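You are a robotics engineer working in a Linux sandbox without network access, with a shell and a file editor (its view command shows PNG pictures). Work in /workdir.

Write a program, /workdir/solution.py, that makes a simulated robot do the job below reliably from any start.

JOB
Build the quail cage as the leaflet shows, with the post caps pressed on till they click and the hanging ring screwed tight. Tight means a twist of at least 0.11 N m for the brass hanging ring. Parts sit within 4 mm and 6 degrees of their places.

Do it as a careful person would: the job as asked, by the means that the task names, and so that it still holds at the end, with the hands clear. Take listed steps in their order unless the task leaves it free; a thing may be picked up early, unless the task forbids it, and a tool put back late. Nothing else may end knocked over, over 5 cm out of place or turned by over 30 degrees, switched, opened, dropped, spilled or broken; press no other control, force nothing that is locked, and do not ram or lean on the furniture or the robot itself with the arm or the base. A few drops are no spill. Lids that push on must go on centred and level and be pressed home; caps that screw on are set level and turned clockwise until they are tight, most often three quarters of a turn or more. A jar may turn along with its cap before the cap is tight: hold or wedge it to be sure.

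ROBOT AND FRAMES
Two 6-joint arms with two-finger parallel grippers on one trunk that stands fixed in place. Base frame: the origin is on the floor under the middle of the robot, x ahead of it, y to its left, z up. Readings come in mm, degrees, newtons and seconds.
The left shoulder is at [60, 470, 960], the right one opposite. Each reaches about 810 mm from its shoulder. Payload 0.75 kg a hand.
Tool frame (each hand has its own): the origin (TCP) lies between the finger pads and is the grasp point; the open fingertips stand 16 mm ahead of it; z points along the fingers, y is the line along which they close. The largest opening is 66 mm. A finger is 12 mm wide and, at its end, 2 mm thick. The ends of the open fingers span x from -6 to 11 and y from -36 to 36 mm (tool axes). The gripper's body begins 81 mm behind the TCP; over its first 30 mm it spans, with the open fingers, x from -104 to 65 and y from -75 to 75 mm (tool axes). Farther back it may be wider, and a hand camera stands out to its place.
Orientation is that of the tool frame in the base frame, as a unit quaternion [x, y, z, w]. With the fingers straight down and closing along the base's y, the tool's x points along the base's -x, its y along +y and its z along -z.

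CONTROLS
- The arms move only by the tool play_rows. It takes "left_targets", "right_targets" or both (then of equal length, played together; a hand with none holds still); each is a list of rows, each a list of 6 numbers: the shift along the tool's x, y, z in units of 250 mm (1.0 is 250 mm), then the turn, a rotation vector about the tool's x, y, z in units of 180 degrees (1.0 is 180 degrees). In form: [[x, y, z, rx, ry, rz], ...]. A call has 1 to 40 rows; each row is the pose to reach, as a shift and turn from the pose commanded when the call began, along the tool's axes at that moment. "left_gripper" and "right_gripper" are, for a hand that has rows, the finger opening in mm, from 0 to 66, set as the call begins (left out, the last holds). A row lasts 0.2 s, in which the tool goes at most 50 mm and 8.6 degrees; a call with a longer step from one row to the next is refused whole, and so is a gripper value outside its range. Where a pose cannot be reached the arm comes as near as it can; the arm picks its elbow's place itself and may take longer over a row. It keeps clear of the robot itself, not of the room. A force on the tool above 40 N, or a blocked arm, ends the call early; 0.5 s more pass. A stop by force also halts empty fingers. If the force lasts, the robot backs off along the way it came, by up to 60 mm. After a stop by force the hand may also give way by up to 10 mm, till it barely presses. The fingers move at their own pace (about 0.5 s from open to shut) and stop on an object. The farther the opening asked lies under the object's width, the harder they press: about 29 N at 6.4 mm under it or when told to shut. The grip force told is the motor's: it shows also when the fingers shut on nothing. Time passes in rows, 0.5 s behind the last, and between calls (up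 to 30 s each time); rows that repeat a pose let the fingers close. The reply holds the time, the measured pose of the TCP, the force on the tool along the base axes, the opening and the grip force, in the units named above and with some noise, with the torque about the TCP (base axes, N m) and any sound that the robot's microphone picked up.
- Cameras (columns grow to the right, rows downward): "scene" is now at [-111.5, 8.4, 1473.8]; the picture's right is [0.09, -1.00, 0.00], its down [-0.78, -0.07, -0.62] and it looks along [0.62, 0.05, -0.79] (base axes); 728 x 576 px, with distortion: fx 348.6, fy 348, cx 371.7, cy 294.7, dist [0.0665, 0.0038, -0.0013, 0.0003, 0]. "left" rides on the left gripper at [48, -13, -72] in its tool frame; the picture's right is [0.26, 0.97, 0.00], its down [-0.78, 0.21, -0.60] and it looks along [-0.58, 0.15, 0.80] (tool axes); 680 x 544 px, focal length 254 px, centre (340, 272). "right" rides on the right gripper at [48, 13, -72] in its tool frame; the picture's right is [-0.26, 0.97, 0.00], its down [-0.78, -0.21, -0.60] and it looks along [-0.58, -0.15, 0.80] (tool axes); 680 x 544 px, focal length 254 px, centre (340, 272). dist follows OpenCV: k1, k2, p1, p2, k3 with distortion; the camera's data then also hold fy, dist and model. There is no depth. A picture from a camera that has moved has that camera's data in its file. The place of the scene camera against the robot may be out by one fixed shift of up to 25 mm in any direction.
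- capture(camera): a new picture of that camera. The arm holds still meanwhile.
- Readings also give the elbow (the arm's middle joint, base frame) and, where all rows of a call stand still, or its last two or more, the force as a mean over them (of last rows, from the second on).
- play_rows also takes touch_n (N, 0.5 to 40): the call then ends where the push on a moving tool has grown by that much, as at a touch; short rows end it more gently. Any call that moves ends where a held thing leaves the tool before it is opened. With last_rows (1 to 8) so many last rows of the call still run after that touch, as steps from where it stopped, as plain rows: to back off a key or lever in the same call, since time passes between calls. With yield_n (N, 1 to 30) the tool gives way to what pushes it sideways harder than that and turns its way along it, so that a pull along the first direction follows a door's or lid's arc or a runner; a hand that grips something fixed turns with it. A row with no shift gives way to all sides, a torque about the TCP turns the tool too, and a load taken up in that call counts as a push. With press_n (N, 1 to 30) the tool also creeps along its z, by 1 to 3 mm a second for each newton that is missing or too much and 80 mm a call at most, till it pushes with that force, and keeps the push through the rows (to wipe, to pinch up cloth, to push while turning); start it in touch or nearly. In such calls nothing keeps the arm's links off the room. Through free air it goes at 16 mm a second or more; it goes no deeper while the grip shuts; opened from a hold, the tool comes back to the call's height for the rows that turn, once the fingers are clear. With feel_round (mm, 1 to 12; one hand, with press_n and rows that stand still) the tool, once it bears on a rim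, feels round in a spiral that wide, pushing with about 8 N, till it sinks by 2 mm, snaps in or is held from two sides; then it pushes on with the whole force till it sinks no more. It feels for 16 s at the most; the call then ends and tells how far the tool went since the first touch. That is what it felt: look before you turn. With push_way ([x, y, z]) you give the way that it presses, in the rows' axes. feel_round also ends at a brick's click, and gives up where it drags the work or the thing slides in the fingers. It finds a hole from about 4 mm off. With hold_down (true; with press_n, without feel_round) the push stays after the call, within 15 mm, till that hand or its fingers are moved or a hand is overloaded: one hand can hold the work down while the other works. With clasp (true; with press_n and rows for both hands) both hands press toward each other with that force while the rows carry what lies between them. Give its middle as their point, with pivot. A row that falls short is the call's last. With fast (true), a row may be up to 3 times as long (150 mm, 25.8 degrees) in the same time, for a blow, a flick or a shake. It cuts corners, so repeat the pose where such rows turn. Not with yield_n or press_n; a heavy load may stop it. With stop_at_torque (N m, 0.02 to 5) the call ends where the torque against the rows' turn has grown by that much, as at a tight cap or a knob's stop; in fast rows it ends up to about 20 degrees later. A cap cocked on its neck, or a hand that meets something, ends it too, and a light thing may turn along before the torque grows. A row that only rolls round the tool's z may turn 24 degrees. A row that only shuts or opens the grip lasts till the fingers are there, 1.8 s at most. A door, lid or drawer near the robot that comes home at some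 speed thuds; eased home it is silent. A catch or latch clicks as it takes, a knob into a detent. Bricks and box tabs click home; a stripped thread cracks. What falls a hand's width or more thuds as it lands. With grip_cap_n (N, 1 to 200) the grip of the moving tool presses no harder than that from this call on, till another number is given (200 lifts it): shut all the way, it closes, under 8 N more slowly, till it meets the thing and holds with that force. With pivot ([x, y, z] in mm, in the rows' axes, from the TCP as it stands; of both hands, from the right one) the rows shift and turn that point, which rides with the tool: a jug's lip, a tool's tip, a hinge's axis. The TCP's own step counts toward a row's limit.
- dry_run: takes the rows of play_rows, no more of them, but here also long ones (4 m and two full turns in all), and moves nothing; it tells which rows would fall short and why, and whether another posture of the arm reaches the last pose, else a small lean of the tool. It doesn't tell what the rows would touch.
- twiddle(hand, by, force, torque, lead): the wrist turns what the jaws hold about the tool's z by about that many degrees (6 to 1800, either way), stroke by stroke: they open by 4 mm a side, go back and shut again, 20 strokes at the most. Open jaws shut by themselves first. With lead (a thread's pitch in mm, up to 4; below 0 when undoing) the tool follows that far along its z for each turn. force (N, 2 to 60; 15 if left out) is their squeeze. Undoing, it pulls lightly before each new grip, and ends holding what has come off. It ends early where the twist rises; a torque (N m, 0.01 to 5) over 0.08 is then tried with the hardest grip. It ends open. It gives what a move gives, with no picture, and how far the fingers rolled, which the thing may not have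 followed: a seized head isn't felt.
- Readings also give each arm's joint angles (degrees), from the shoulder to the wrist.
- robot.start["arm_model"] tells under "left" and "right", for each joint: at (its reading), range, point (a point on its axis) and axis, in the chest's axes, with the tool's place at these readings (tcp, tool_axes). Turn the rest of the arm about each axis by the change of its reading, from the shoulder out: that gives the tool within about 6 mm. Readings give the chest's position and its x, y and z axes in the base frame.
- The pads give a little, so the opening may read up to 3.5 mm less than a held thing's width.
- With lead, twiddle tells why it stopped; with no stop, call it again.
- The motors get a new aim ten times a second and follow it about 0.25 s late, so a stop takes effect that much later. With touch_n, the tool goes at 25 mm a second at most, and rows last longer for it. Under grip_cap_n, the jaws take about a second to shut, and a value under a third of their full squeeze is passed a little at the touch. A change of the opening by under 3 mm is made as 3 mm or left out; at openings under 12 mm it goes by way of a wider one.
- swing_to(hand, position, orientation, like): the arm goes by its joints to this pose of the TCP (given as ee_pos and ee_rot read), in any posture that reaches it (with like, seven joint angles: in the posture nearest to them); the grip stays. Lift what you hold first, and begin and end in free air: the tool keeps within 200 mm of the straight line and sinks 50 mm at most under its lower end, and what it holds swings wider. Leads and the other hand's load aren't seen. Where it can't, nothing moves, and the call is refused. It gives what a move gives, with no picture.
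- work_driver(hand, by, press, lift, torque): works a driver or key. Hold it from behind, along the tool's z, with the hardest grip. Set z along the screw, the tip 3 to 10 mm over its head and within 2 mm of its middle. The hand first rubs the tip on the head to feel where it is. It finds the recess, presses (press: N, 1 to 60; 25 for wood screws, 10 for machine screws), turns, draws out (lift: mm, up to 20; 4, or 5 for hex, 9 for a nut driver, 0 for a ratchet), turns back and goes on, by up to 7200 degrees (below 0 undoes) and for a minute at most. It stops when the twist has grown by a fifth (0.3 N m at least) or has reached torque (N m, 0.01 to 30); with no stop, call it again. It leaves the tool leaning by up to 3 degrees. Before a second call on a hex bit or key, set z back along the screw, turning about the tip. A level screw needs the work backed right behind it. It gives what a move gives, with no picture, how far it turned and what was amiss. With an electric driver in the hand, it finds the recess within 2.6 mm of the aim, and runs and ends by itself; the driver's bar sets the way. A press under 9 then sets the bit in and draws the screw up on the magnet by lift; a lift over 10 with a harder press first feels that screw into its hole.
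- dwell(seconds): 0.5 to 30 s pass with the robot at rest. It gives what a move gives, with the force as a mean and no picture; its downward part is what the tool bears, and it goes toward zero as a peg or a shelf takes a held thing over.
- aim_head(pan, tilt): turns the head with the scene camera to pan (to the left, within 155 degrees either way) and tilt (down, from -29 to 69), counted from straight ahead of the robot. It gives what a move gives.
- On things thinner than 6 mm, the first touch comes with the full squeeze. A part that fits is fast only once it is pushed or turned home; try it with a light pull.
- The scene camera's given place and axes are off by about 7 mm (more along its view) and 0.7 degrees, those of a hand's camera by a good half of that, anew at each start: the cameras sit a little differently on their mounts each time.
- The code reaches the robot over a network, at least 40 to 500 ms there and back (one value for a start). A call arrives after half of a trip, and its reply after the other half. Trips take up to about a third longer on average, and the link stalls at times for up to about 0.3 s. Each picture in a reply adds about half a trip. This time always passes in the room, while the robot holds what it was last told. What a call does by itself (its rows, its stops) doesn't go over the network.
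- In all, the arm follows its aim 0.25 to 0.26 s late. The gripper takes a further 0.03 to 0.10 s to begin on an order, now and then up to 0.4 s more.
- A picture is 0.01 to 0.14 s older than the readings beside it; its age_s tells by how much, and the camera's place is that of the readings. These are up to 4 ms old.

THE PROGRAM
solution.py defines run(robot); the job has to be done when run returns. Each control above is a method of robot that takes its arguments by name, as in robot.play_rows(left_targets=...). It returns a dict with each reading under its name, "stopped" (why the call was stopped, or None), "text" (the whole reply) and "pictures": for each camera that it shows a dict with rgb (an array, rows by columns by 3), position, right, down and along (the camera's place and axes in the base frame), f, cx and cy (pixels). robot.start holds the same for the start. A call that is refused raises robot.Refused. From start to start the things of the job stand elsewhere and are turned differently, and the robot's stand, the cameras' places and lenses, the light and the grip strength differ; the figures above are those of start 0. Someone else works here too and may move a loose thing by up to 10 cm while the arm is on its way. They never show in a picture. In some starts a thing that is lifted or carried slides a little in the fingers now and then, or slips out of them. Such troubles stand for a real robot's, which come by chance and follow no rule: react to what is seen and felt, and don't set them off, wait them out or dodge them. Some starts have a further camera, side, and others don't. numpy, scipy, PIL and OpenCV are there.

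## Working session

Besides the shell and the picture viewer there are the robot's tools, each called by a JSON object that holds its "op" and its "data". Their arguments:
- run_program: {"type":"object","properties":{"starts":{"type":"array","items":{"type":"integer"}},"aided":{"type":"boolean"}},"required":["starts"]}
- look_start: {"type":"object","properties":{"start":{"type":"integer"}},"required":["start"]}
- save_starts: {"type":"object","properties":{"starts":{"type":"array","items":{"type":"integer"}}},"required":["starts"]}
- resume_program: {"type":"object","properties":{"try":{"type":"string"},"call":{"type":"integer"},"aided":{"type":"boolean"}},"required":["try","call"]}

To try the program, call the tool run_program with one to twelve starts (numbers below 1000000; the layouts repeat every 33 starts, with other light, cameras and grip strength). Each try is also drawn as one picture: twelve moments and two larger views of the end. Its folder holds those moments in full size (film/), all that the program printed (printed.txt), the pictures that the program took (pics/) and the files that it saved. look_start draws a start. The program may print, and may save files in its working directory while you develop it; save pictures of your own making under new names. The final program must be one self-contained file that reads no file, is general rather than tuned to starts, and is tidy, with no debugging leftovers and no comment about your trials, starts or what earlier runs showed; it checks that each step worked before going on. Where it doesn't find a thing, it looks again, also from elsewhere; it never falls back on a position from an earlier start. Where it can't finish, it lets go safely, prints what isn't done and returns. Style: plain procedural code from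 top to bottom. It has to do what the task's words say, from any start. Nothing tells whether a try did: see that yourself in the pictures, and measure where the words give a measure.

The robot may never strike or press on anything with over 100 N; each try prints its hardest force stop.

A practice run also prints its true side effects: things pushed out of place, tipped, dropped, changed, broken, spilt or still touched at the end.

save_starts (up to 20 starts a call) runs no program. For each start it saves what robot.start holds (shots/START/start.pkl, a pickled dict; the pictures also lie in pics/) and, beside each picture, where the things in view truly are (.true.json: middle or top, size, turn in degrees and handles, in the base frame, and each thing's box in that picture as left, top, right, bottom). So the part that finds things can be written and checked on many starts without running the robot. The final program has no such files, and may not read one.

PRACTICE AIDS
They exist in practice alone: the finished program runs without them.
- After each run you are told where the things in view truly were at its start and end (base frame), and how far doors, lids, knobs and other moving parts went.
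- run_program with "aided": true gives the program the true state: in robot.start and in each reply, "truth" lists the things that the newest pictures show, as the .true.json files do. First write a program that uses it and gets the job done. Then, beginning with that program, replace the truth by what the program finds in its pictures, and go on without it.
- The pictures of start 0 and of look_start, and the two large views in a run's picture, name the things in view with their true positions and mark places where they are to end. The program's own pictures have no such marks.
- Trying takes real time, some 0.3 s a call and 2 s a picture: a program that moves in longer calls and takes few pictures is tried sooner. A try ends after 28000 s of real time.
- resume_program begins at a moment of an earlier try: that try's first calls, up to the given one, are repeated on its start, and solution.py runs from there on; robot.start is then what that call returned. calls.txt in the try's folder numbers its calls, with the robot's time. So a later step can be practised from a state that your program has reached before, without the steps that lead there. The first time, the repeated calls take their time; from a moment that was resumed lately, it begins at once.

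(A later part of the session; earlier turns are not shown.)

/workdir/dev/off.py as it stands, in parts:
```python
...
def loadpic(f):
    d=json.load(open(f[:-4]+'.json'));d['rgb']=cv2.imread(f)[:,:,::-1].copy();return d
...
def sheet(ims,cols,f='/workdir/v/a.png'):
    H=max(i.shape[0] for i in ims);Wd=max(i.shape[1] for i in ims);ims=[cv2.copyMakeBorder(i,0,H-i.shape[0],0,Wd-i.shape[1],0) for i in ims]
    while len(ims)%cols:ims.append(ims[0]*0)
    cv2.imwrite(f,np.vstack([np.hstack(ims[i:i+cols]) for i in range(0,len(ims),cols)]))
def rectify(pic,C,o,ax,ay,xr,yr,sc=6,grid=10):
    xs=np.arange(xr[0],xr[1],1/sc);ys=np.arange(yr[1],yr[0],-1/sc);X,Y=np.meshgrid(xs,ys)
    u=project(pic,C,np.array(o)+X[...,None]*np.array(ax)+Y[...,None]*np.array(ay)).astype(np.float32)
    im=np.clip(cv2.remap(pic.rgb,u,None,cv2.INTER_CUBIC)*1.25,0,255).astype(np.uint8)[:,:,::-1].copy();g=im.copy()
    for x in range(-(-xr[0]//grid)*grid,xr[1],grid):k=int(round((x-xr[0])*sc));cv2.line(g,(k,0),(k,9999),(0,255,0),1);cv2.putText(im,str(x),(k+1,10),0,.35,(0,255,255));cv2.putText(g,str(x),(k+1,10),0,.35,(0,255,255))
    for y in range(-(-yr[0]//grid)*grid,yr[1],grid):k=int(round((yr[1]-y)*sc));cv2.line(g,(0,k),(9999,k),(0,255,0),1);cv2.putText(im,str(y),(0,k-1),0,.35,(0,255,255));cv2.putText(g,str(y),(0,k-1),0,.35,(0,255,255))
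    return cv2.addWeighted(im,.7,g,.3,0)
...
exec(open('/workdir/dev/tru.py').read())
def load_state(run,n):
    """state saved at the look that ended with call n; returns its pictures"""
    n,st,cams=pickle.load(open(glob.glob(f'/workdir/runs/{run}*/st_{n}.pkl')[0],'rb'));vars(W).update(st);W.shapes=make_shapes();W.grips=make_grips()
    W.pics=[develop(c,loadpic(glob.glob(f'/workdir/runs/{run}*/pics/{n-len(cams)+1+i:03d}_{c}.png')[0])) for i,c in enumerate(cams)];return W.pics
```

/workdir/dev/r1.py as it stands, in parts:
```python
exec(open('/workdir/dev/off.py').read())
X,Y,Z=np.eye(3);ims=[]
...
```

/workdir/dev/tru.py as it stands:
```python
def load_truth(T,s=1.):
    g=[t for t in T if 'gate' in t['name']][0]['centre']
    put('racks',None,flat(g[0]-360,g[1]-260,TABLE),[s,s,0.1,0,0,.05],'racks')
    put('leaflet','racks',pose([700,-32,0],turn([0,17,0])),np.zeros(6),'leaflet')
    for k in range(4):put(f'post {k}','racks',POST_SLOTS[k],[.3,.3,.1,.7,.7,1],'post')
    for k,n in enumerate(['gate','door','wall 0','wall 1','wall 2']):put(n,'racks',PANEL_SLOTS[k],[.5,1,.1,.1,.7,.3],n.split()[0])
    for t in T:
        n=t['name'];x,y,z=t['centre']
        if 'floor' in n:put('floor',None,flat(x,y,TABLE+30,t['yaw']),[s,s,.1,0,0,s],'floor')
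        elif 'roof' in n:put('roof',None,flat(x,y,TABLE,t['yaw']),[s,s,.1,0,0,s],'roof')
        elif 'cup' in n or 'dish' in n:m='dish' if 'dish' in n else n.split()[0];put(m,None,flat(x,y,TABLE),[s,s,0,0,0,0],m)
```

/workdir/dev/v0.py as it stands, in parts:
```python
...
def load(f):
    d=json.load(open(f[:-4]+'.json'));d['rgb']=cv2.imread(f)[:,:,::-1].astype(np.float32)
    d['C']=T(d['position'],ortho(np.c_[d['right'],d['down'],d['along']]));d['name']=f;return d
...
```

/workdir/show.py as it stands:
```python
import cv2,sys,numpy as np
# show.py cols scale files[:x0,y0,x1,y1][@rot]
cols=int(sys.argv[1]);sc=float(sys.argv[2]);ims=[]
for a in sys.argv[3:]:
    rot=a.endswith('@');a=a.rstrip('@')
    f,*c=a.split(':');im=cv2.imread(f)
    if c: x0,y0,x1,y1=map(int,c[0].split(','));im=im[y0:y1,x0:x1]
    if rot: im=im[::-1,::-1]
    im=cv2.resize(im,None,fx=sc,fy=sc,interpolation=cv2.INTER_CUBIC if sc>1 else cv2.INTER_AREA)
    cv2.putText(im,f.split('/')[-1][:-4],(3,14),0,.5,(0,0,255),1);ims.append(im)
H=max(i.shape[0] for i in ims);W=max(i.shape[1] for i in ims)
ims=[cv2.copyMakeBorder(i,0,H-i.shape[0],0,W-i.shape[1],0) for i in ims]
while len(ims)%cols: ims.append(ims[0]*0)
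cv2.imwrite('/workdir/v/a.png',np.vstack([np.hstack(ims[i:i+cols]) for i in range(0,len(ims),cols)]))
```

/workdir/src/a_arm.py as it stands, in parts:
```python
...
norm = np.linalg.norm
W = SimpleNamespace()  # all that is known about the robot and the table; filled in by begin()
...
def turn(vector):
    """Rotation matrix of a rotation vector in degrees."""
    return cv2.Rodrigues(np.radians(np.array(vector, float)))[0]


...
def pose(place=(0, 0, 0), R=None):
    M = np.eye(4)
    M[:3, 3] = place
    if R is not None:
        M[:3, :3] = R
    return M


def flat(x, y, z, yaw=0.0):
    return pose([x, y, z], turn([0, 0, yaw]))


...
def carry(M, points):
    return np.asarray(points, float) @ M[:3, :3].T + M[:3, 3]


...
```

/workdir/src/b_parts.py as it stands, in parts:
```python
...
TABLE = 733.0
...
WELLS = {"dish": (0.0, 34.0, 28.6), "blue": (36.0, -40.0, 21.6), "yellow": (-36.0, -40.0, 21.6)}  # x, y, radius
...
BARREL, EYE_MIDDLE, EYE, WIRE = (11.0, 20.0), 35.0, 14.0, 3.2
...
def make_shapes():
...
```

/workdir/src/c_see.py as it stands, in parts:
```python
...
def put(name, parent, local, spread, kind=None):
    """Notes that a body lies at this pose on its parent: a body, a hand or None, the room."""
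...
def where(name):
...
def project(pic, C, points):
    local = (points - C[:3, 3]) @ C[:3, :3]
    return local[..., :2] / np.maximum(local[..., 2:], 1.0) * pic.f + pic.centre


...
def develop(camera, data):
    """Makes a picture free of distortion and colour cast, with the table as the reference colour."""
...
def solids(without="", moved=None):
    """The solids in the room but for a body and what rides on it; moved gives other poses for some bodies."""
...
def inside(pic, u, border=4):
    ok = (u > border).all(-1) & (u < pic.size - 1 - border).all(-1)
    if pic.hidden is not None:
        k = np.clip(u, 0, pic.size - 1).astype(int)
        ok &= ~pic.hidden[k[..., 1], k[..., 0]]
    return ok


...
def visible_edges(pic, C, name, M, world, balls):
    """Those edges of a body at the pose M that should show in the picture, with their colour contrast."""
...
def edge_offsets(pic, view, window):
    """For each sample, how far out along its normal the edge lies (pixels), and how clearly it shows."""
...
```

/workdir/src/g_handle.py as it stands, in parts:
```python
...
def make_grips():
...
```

View /workdir/start0/pics/000_scene.png

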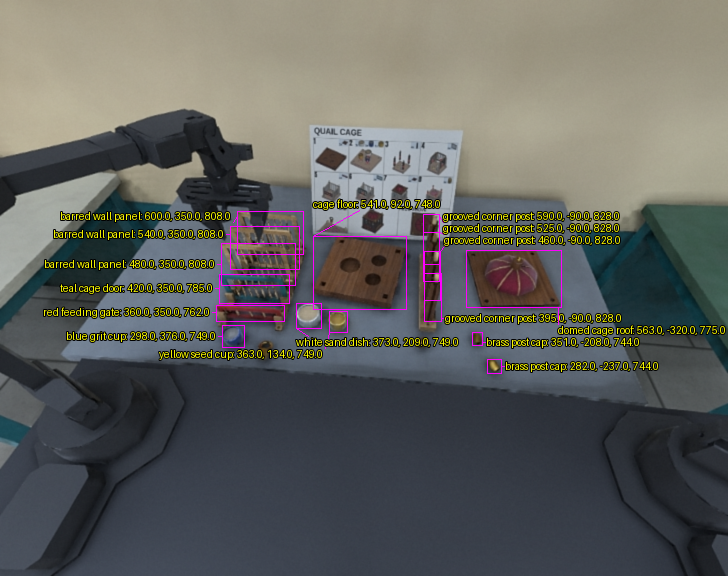

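```bash
cd /workdir; python3 - <<'E'
import re
s=open('dev/off.py').read()
i=s.index('def load_state')
s=s[:i]+'''def load_state(run,n):
    """state saved at the look that ended with call n; returns its pictures"""
    d=glob.glob(f'/workdir/runs/{run}*')[0]
    n,st,cams=pickle.load(open(f'{d}/st_{n}.pkl','rb'))[:3];vars(W).update(st);W.shapes=make_shapes();W.grips=make_grips()
    caps=[int(l.split()[0]) for l in open(d+'/calls.txt') if 'capture' in l];fs=[f for f in sorted(glob.glob(d+'/pics/*.png')) if '/000_' not in f]
    k=caps.index(n)-len(cams)+1+len(fs)-len(caps)
    W.pics=[develop(c,loadpic(fs[k+i])) for i,c in enumerate(cams)];return W.pics
'''
open('dev/off.py','w').write(s)
E
cat > dev/m10.py <<'E'
exec(open('/workdir/dev/off.py').read())
ims=[]
for n in (4,6,9,13,16,20,22,34,40,49,51,53):
    for p in load_state('008',n):
        C=where(p.eye);P=np.array([270,290,745.]);u=project(p,C,P)
        if inside(p,u) and (P-C[:3,3])@C[:3,2]>20:
            print(n,p.camera,C[:3,3],norm(P-C[:3,3]))
            ims.append(rectify(p,C,(270,290,744),(0,-1,0),(1,0,0),(-40,40),(-40,40),6))
sheet(ims,3)
E
python3 dev/m10.py
```

```text
4 left [ 349.28  151.37 1087.93] 378.2930139324407
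9 left [ 433.89  336.95 1039.34] 340.1467943839842
13 right [ 457.28 -227.4  1072.56] 640.3708347465229
16 right [ 351.17 -181.31 1117.38] 606.1288118775901
34 left [235.01 290.74 842.71] 103.78311908842093
40 left [234.51 290.3  841.88] 103.17093623196472
49 left [233.2  288.33 880.59] 140.50604428393711
49 right [ 352.11 -179.7  1116.66] 604.561540662858
51 left [371.15 233.37 874.08] 173.49388746754892
```

View /workdir/v/a.png

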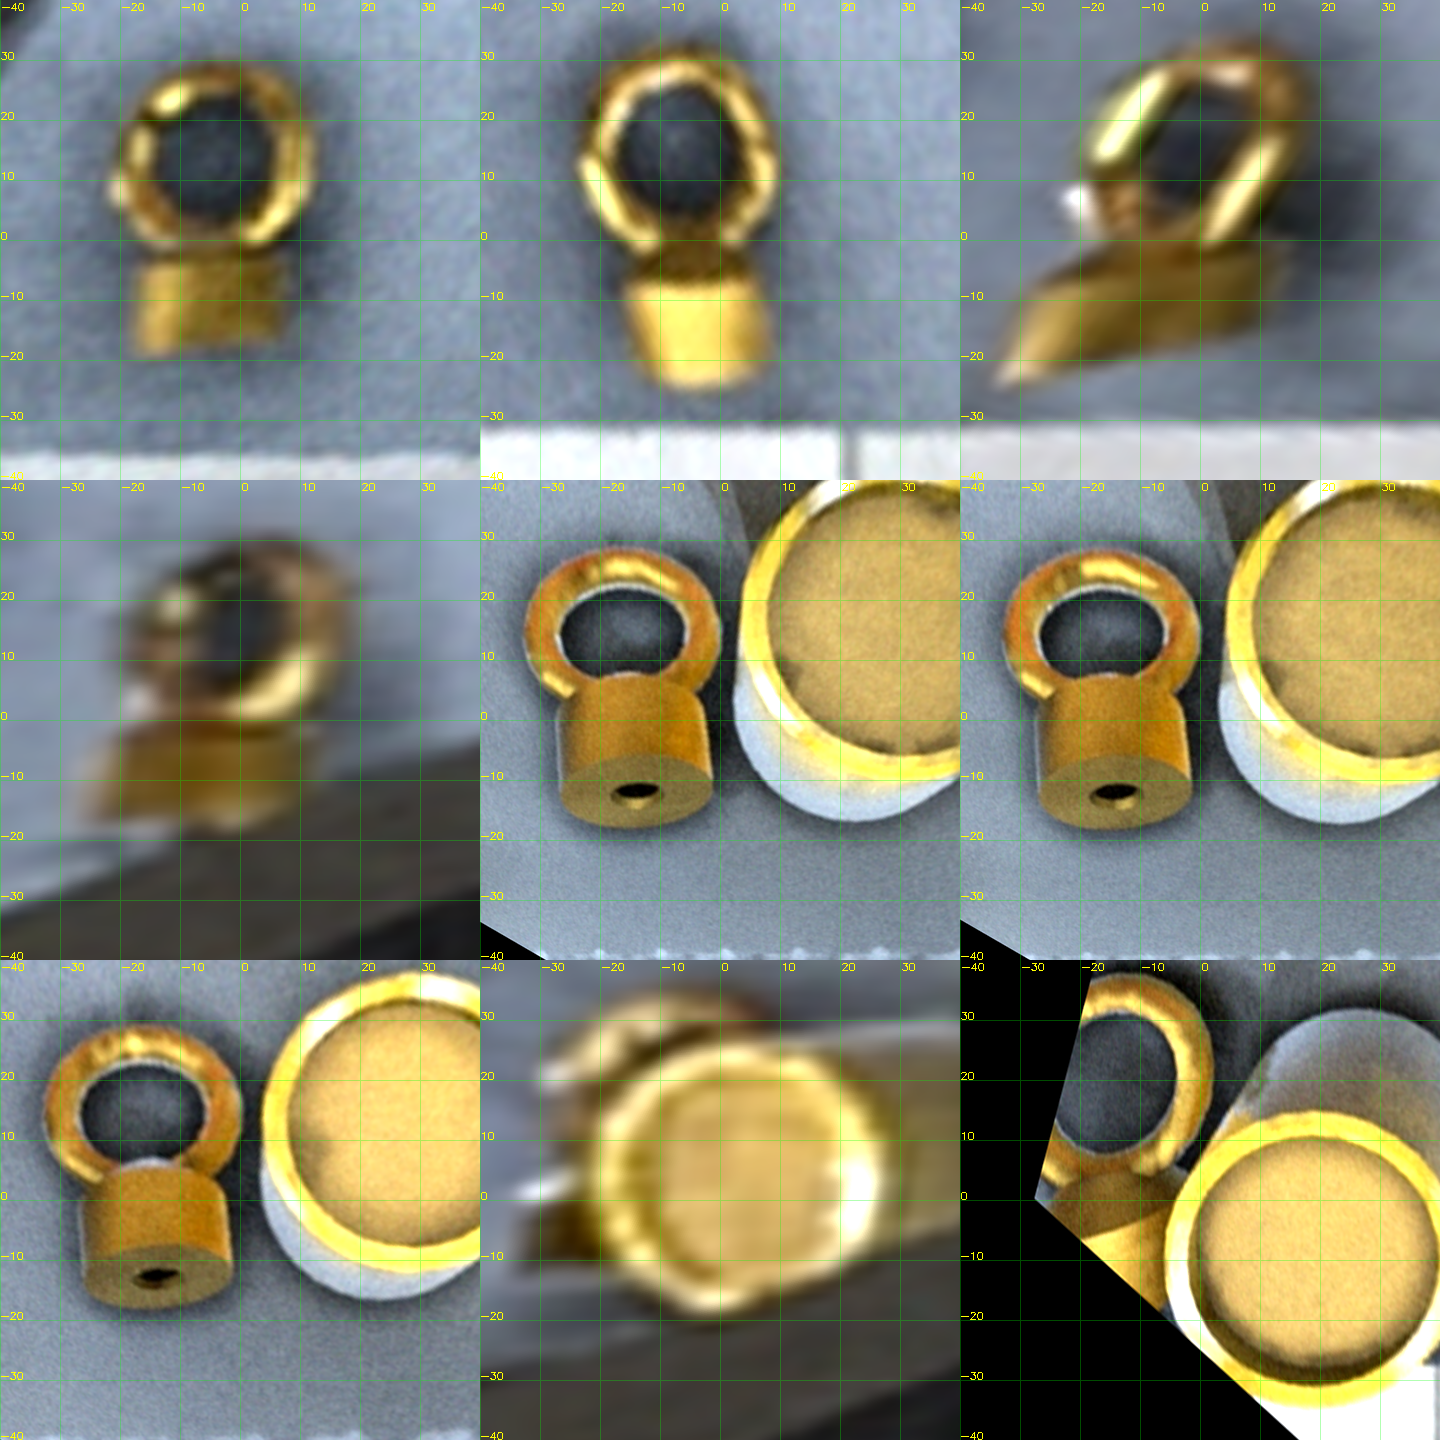

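```bash
cd /workdir; cat > dev/m11.py <<'E'
exec(open('/workdir/dev/off.py').read())
from scipy.optimize import least_squares
groups=[[(4,0),(9,0),(13,0)],[(34,0),(49,0)]]
P=[]
for g in groups:
    P.append([])
    for n,i in g:
        p=load_state('008',n)[i];P[-1].append((p,where(p.eye)))
for n in list(W.bodies):
    if n in WELLS:W.bodies[n].kind=None
put('ring',None,np.eye(4),np.zeros(6),'ring')
def mk(d):
    global BARREL,EYE_MIDDLE,EYE,WIRE
    BARREL=(d[0],d[1]);EYE_MIDDLE,EYE,WIRE=d[2:5];W.shapes['ring']=make_shapes()['ring']
def M_(v,tilt,z):return flat(v[0],v[1],TABLE+z,v[2])@pose(R=turn([0,90+tilt,0])@turn([0,0,90]))
x=np.array([12,16,30,14,3,15,15, 255,295,0, 257,305,0.]+[0]*6)
def rows(x,fix=None):
    mk(x[:5]);out=[];res=[];j=0;w=solids(without='ring');k=0
    for gi,g in enumerate(P):
        for ii,(p,C) in enumerate(g):
            M=M_(x[7+3*gi:10+3*gi],x[5],x[6])
            if ii:M=pose([*x[13+2*k:15+2*k],0])@M;k+=1
            if fix is None:
                v=visible_edges(p,C,'ring',M,w,np.zeros((0,4)));o,c=edge_offsets(p,v,2.)
                E=W.shapes['ring'].edges;U=project(p,C,carry(M,E[:,:3]));idx=[np.argmin(norm(U-u,axis=1)) for u in v.u]
                out.append((idx,v.u+o[:,None]*v.normal,v.normal,c,M,v))
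            else:
                idx,t,nn,c=fix[j][:4];res.append(c*((project(p,C,carry(M,W.shapes['ring'].edges[idx,:3]))-t)*nn).sum(1))
            j+=1
    return out if fix is None else np.r_[np.concatenate(res),x[13:]/1.]
_sp=spaced
def spaced(l,s):return _sp(l,l/6.01) if s==2.5 else _sp(l,s)
_le=lathe_edges
_spk=spokes
def spokes(c,ph=0.):return _spk(36 if 30<c<42 else c,ph)
for it in range(8):
    f=rows(x);r=least_squares(lambda y:rows(y,f),x,loss='cauchy',f_scale=.6,max_nfev=6);x=r.x;print(x,np.median(abs(r.fun)))
ims=[]
for (p,C),(idx,t,nn,c,M,v) in zip(sum(P,[]),rows(x)):
    u0=project(p,C,carry(M,[0,0,22])).astype(int);R=int(254*32/norm(M[:3,3]-C[:3,3]));sc=200/R
    im=cv2.warpAffine(np.clip(p.rgb,0,255).astype(np.uint8)[:,:,::-1].copy(),np.array([[sc,0,200-sc*u0[0]],[0,sc,200-sc*u0[1]]]),(400,400),flags=cv2.INTER_CUBIC)
    for u in v.u:cv2.circle(im,tuple(((u-u0)*sc+200).astype(int).tolist()),1,(0,0,255),-1)
    ims.append(im)
sheet(ims,3)
E
timeout 500 python3 dev/m11.py
```

```text
Traceback (most recent call last):
  File "/workdir/dev/m11.py", line 37, in <module>
    f=rows(x);r=least_squares(lambda y:rows(y,f),x,loss='cauchy',f_scale=.6,max_nfev=6);x=r.x;print(x,np.median(abs(r.fun)))
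                ~~~~~~~~~~~~~^^^^^^^^^^^^^^^^^^^^^^^^^^^^^^^^^^^^^^^^^^^^^^^^^^^^^^^^^^
  File "/workdir/dev/m11.py", line 37, in <lambda>
    f=rows(x);r=least_squares(lambda y:rows(y,f),x,loss='cauchy',f_scale=.6,max_nfev=6);x=r.x;print(x,np.median(abs(r.fun)))
                                       ~~~~^^^^^
  File "/workdir/dev/m11.py", line 28, in rows
    idx,t,nn,c=fix[j][:4];res.append(c*((project(p,C,carry(M,W.shapes['ring'].edges[idx,:3]))-t)*nn).sum(1))
                                                             ~~~~~~~~~~~~~~~~~~~~~~^^^^^^^^
IndexError: index 705 is out of bounds for axis 0 with size 700
```

```bash
cd /workdir; sed -i 's/max_nfev=6)/max_nfev=6,bounds=(x-np.r_[[.5]*5,[4]*14],x+np.r_[[.5]*5,[4]*14]))/; s/30<c<42/29<c<45/' dev/m11.py; timeout 500 python3 dev/m11.py
```

```text
[ 11.68  15.5   30.47  13.7    2.78  12.87  15.28 253.84 293.02   3.86 255.96 303.9    3.98   0.6    1.54   1.12  -0.35  -0.17   0.09] 0.24845415199174598
[ 11.21  15.    30.96  13.7    2.4   14.48  17.66 254.3  292.08   4.98 255.54 302.87   6.89   0.97   2.36   1.62  -2.72  -0.17   0.03] 0.29850977144177593
[ 11.29  14.5   31.16  13.7    2.33  13.57  16.41 254.13 292.64   4.97 255.63 303.     6.94   0.6    1.64   1.29  -1.93  -0.35  -0.02] 0.3052689431259227
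[ 11.33  14.    31.19  13.72   2.33  13.36  16.02 254.07 292.85   4.8  255.68 303.02   6.95   0.45   1.42   1.24  -1.34  -0.36   0.  ] 0.32080101053090493
[ 11.16  13.5   31.02  13.59   2.34  14.27  17.89 254.5  292.19   4.91 255.41 302.78   7.09   1.     2.28   1.91  -3.1   -0.22   0.02] 0.27412490647650634
[ 11.05  13.1   30.85  13.5    2.33  14.87  19.13 255.04 291.75   4.99 255.27 302.63   7.16   1.15   2.85   2.09  -4.31  -0.14   0.05] 0.26841918527133996
[ 11.04  13.07  30.85  13.48   2.32  14.94  19.27 255.08 291.72   4.93 255.24 302.61   7.17   1.18   2.88   2.13  -4.44  -0.12   0.06] 0.27053589734400846
[ 11.04  13.05  30.86  13.48   2.32  14.98  19.29 255.08 291.74   4.87 255.24 302.61   7.19   1.2    2.85   2.11  -4.42  -0.12   0.06] 0.2653376618503491
```

View /workdir/v/a.png

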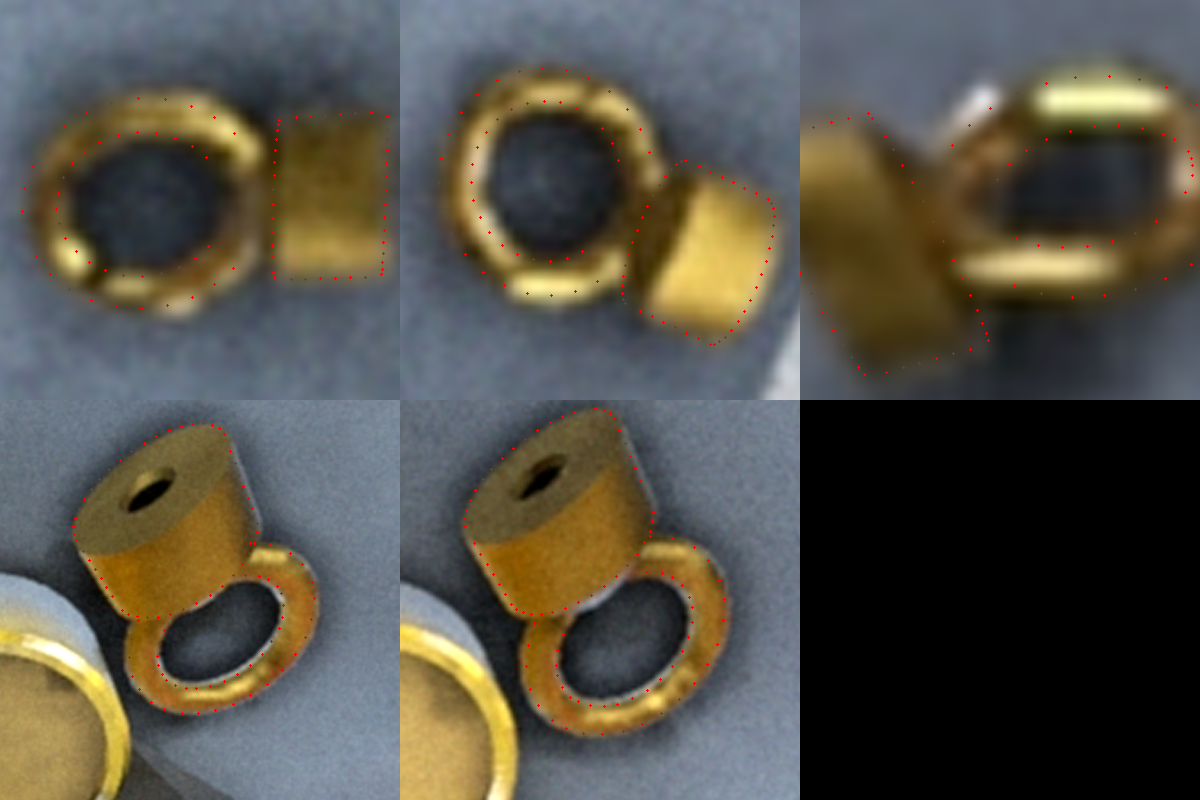

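```bash
cd /workdir; grep -n -A16 "CK drag" runs/008_start0/printed.txt | cut -c1-260; sed -n 72,88p runs/008_start0/calls.txt; python3 show.py 3 .4 runs/008_start0/o_0076.jpg runs/008_start0/o_0085.jpg runs/008_start0/o_0088.jpg; python3 - <<'E'
import pickle,numpy as np
np.set_printoptions(precision=1,suppress=True)
for r in pickle.load(open('/workdir/runs/008_start0/log.pkl','rb')):
    if 74<r[0]<86: print(r[0],r[1],r[3],r[3]-r[4])
E
```

```text
77:[73 122s] CK drag wall 175 cpu 4
78-[75 128s]   l [509.9  97.5 814.2] err [-1.4  0.7 -4.8  0.1  0.2 -0. ] F [-12.3, 11.5, 1.9] 
79-[76 128s] look l {'floor': 0.86}
80-[77 131s]   l [516.1  93.2 786.4] err [-0.8 -0.  -1.3  0.2  0.3  0.1] F [-12.6, 11.3, 2.4] 
81-[78 132s]   l [519.7  90.7 771. ] err [-0.8 -0.9 -1.8  0.3  0.4  0.1] F [-13.7, 11.3, 4.1] 
82-[79 133s]   fingers 0 28.6 23.5
83-[81 139s]   l [317.2  84.7 771. ] err [ 3.9  3.1 -1.2 -0.  -0.1  0.1] F [7.3, -8.2, -6.3] c
84-[82 141s]   fingers 46.09216244576393 46.4 0.1
85-[83 143s]   l [309.6  92.9 813.2] err [ 1.7  1.5  0.5 -0.  -0.2  0. ] F [6.2, -9.6, -5.8] 
86-[84 145s]   l [311.3  94.4 873.6] err [-1.3  1.1 -2.6  0.6  0.3 -0.4] F [-0.3, 2.2, -7.4] 
87-[85 145s] look l {'racks': 0.81, 'floor': 0.24}
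88-[85 145s] CK dish wall 210 cpu 5
89-[85 145s] plan dish ('left', np.float64(1.3), 'tilt', np.float64(12.0), array([-2., -4., 32.]), 0)
90-[86 150s]   l [287.1 572.7 809.5] err [ 1.4  1.8  2.   0.5 -0.7  0.1] F [3.3, -0.3, 2.2] 
91-[87 154s]   r [209.2 111.8 886.2] err [-0.3  0.8 -1.2  0.   0.5  0.4] F [-0.7, -13.2, 1.9] 
92-[88 154s] look l {'dish': 0.92}
93-[89 156s]   l [283.1 569.9 787. ] err [ 0.8  0.5  0.5  0.  -0.2  0.1] F [0.5, 0.8, 4.7] 
72 121.8 s capture
73 122.1 s capture
74 127.6 s play_rows
75 128.5 s play_rows
76 128.7 s capture
77 130.6 s play_rows
78 132.1 s play_rows
79 133.4 s play_rows
80 138.2 s play_rows
81 139.1 s play_rows
82 141.2 s play_rows
83 143.3 s play_rows
84 145.2 s play_rows
85 145.4 s capture
86 150.3 s play_rows
87 153.9 s play_rows
88 154.1 s capture
75 left [40.3 45.7 68.7 -2.3 50.   6.6] [-0.   0.3  1.2  0.  -0.3 -0.1]
77 left [40.3 50.  65.8 -2.3 49.1  6.6] [0.  0.5 0.8 0.  0.3 0.1]
78 left [40.3 52.7 63.7 -2.3 48.5  6.6] [0.1 0.8 0.2 0.  0.8 0.2]
81 left [ 59.6  32.7 104.1 -18.   31.2  47.9] [-0.6  2.6 -0.1 -0.1  0.1 -0.3]
83 left [ 60.4  25.5 106.3 -16.4  36.2  46.3] [-0.2  2.2 -0.  -0.1 -0.3  0.1]
84 left [ 60.5  19.  103.5 -13.4  45.7  42.1] [-0.1  2.5  0.5  0.2 -0.  -0.4]
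```

View /workdir/v/a.png

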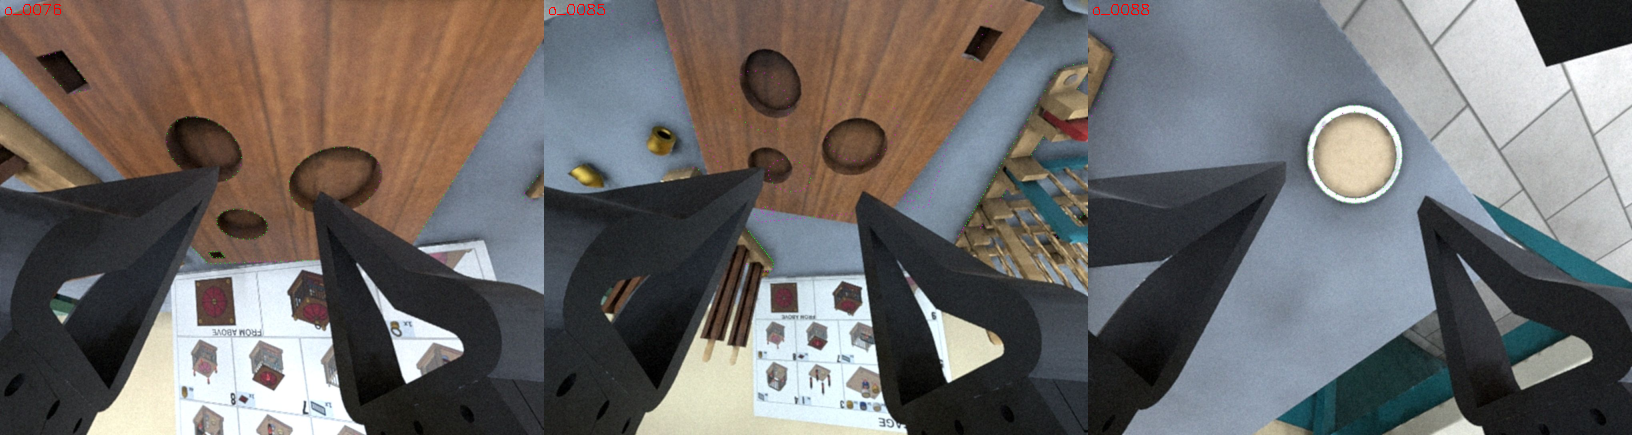

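```bash
cd /workdir; python3 show.py 3 .75 runs/008_start0/o_0020.jpg:300,100,1100,700 runs/008_start0/o_0022.jpg:300,100,1100,700 runs/008_start0/o_0053.jpg:300,100,1100,700 runs/008_start0/o_0090.jpg:300,100,1100,700 runs/008_start0/o_0101.jpg:300,100,1100,700 runs/008_start0/o_0102.jpg:300,100,1100,700; grep -E "look|CK" runs/008_start0/printed.txt | sed -n 7,30p | cut -c1-150
```

```text
[16 32s] CK yellow wall 42 cpu 2
[20 44s] look l {'floor': 0.79, 'yellow': 0.44}
[22 46s] look l {'floor': 0.53, 'yellow': 0.22}
[34 66s] look l {'floor': 0.53, 'yellow': 0.22}
[40 72s] look l {'floor': 0.54, 'yellow': 0.27}
[49 82s] look lr {'racks': 0.71, 'floor': 0.72, 'yellow': 0.72} floor:[ 0.1 -0.8 -0.   0.   0.   0.2] yellow:[0.  0.2 0.4 0.  0.  2.6]
[49 82s] CK dish wall 117 cpu 3
[51 88s] look l {'racks': 0.79, 'floor': 0.66, 'dish': 0.21}
[53 89s] look l {'racks': 0.66, 'floor': 0.36, 'dish': 0.18}
[73 122s] look lr {'racks': 0.7, 'floor': 0.74, 'dish': 0.96}
[73 122s] CK drag wall 175 cpu 4
[76 128s] look l {'floor': 0.86}
[85 145s] look l {'racks': 0.81, 'floor': 0.24}
[85 145s] CK dish wall 210 cpu 5
[88 154s] look l {'dish': 0.92}
[90 156s] look l {'dish': 0.9}
[102 174s] look lr {'racks': 0.73, 'floor': 0.26, 'dish': 0.82} dish:[ 0.5  0.1 -0.7 -0.4 -1.2  0.2]
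[105 177s] look lr {'racks': 0.65, 'floor': 0.3, 'dish': 0.86} dish:[-0.8 -0.4  0.7  0.1  0.5  0. ]
[115 187s] look lr {'racks': 0.7, 'floor': 0.32, 'dish': 0.77}
[124 196s] look lr {'racks': 0.77, 'floor': 0.33, 'dish': 0.74} dish:[-0.5 -0.1  0.8  0.2  0.5  0.3]
[132 203s] look lr {'racks': 0.79, 'floor': 0.32, 'dish': 0.75}
[140 211s] look lr {'racks': 0.7, 'floor': 0.29, 'dish': 0.87} dish:[-0.3  0.2  0.4  0.5  1.4 -0.1]
[140 211s] CK end wall 330 cpu 8
```

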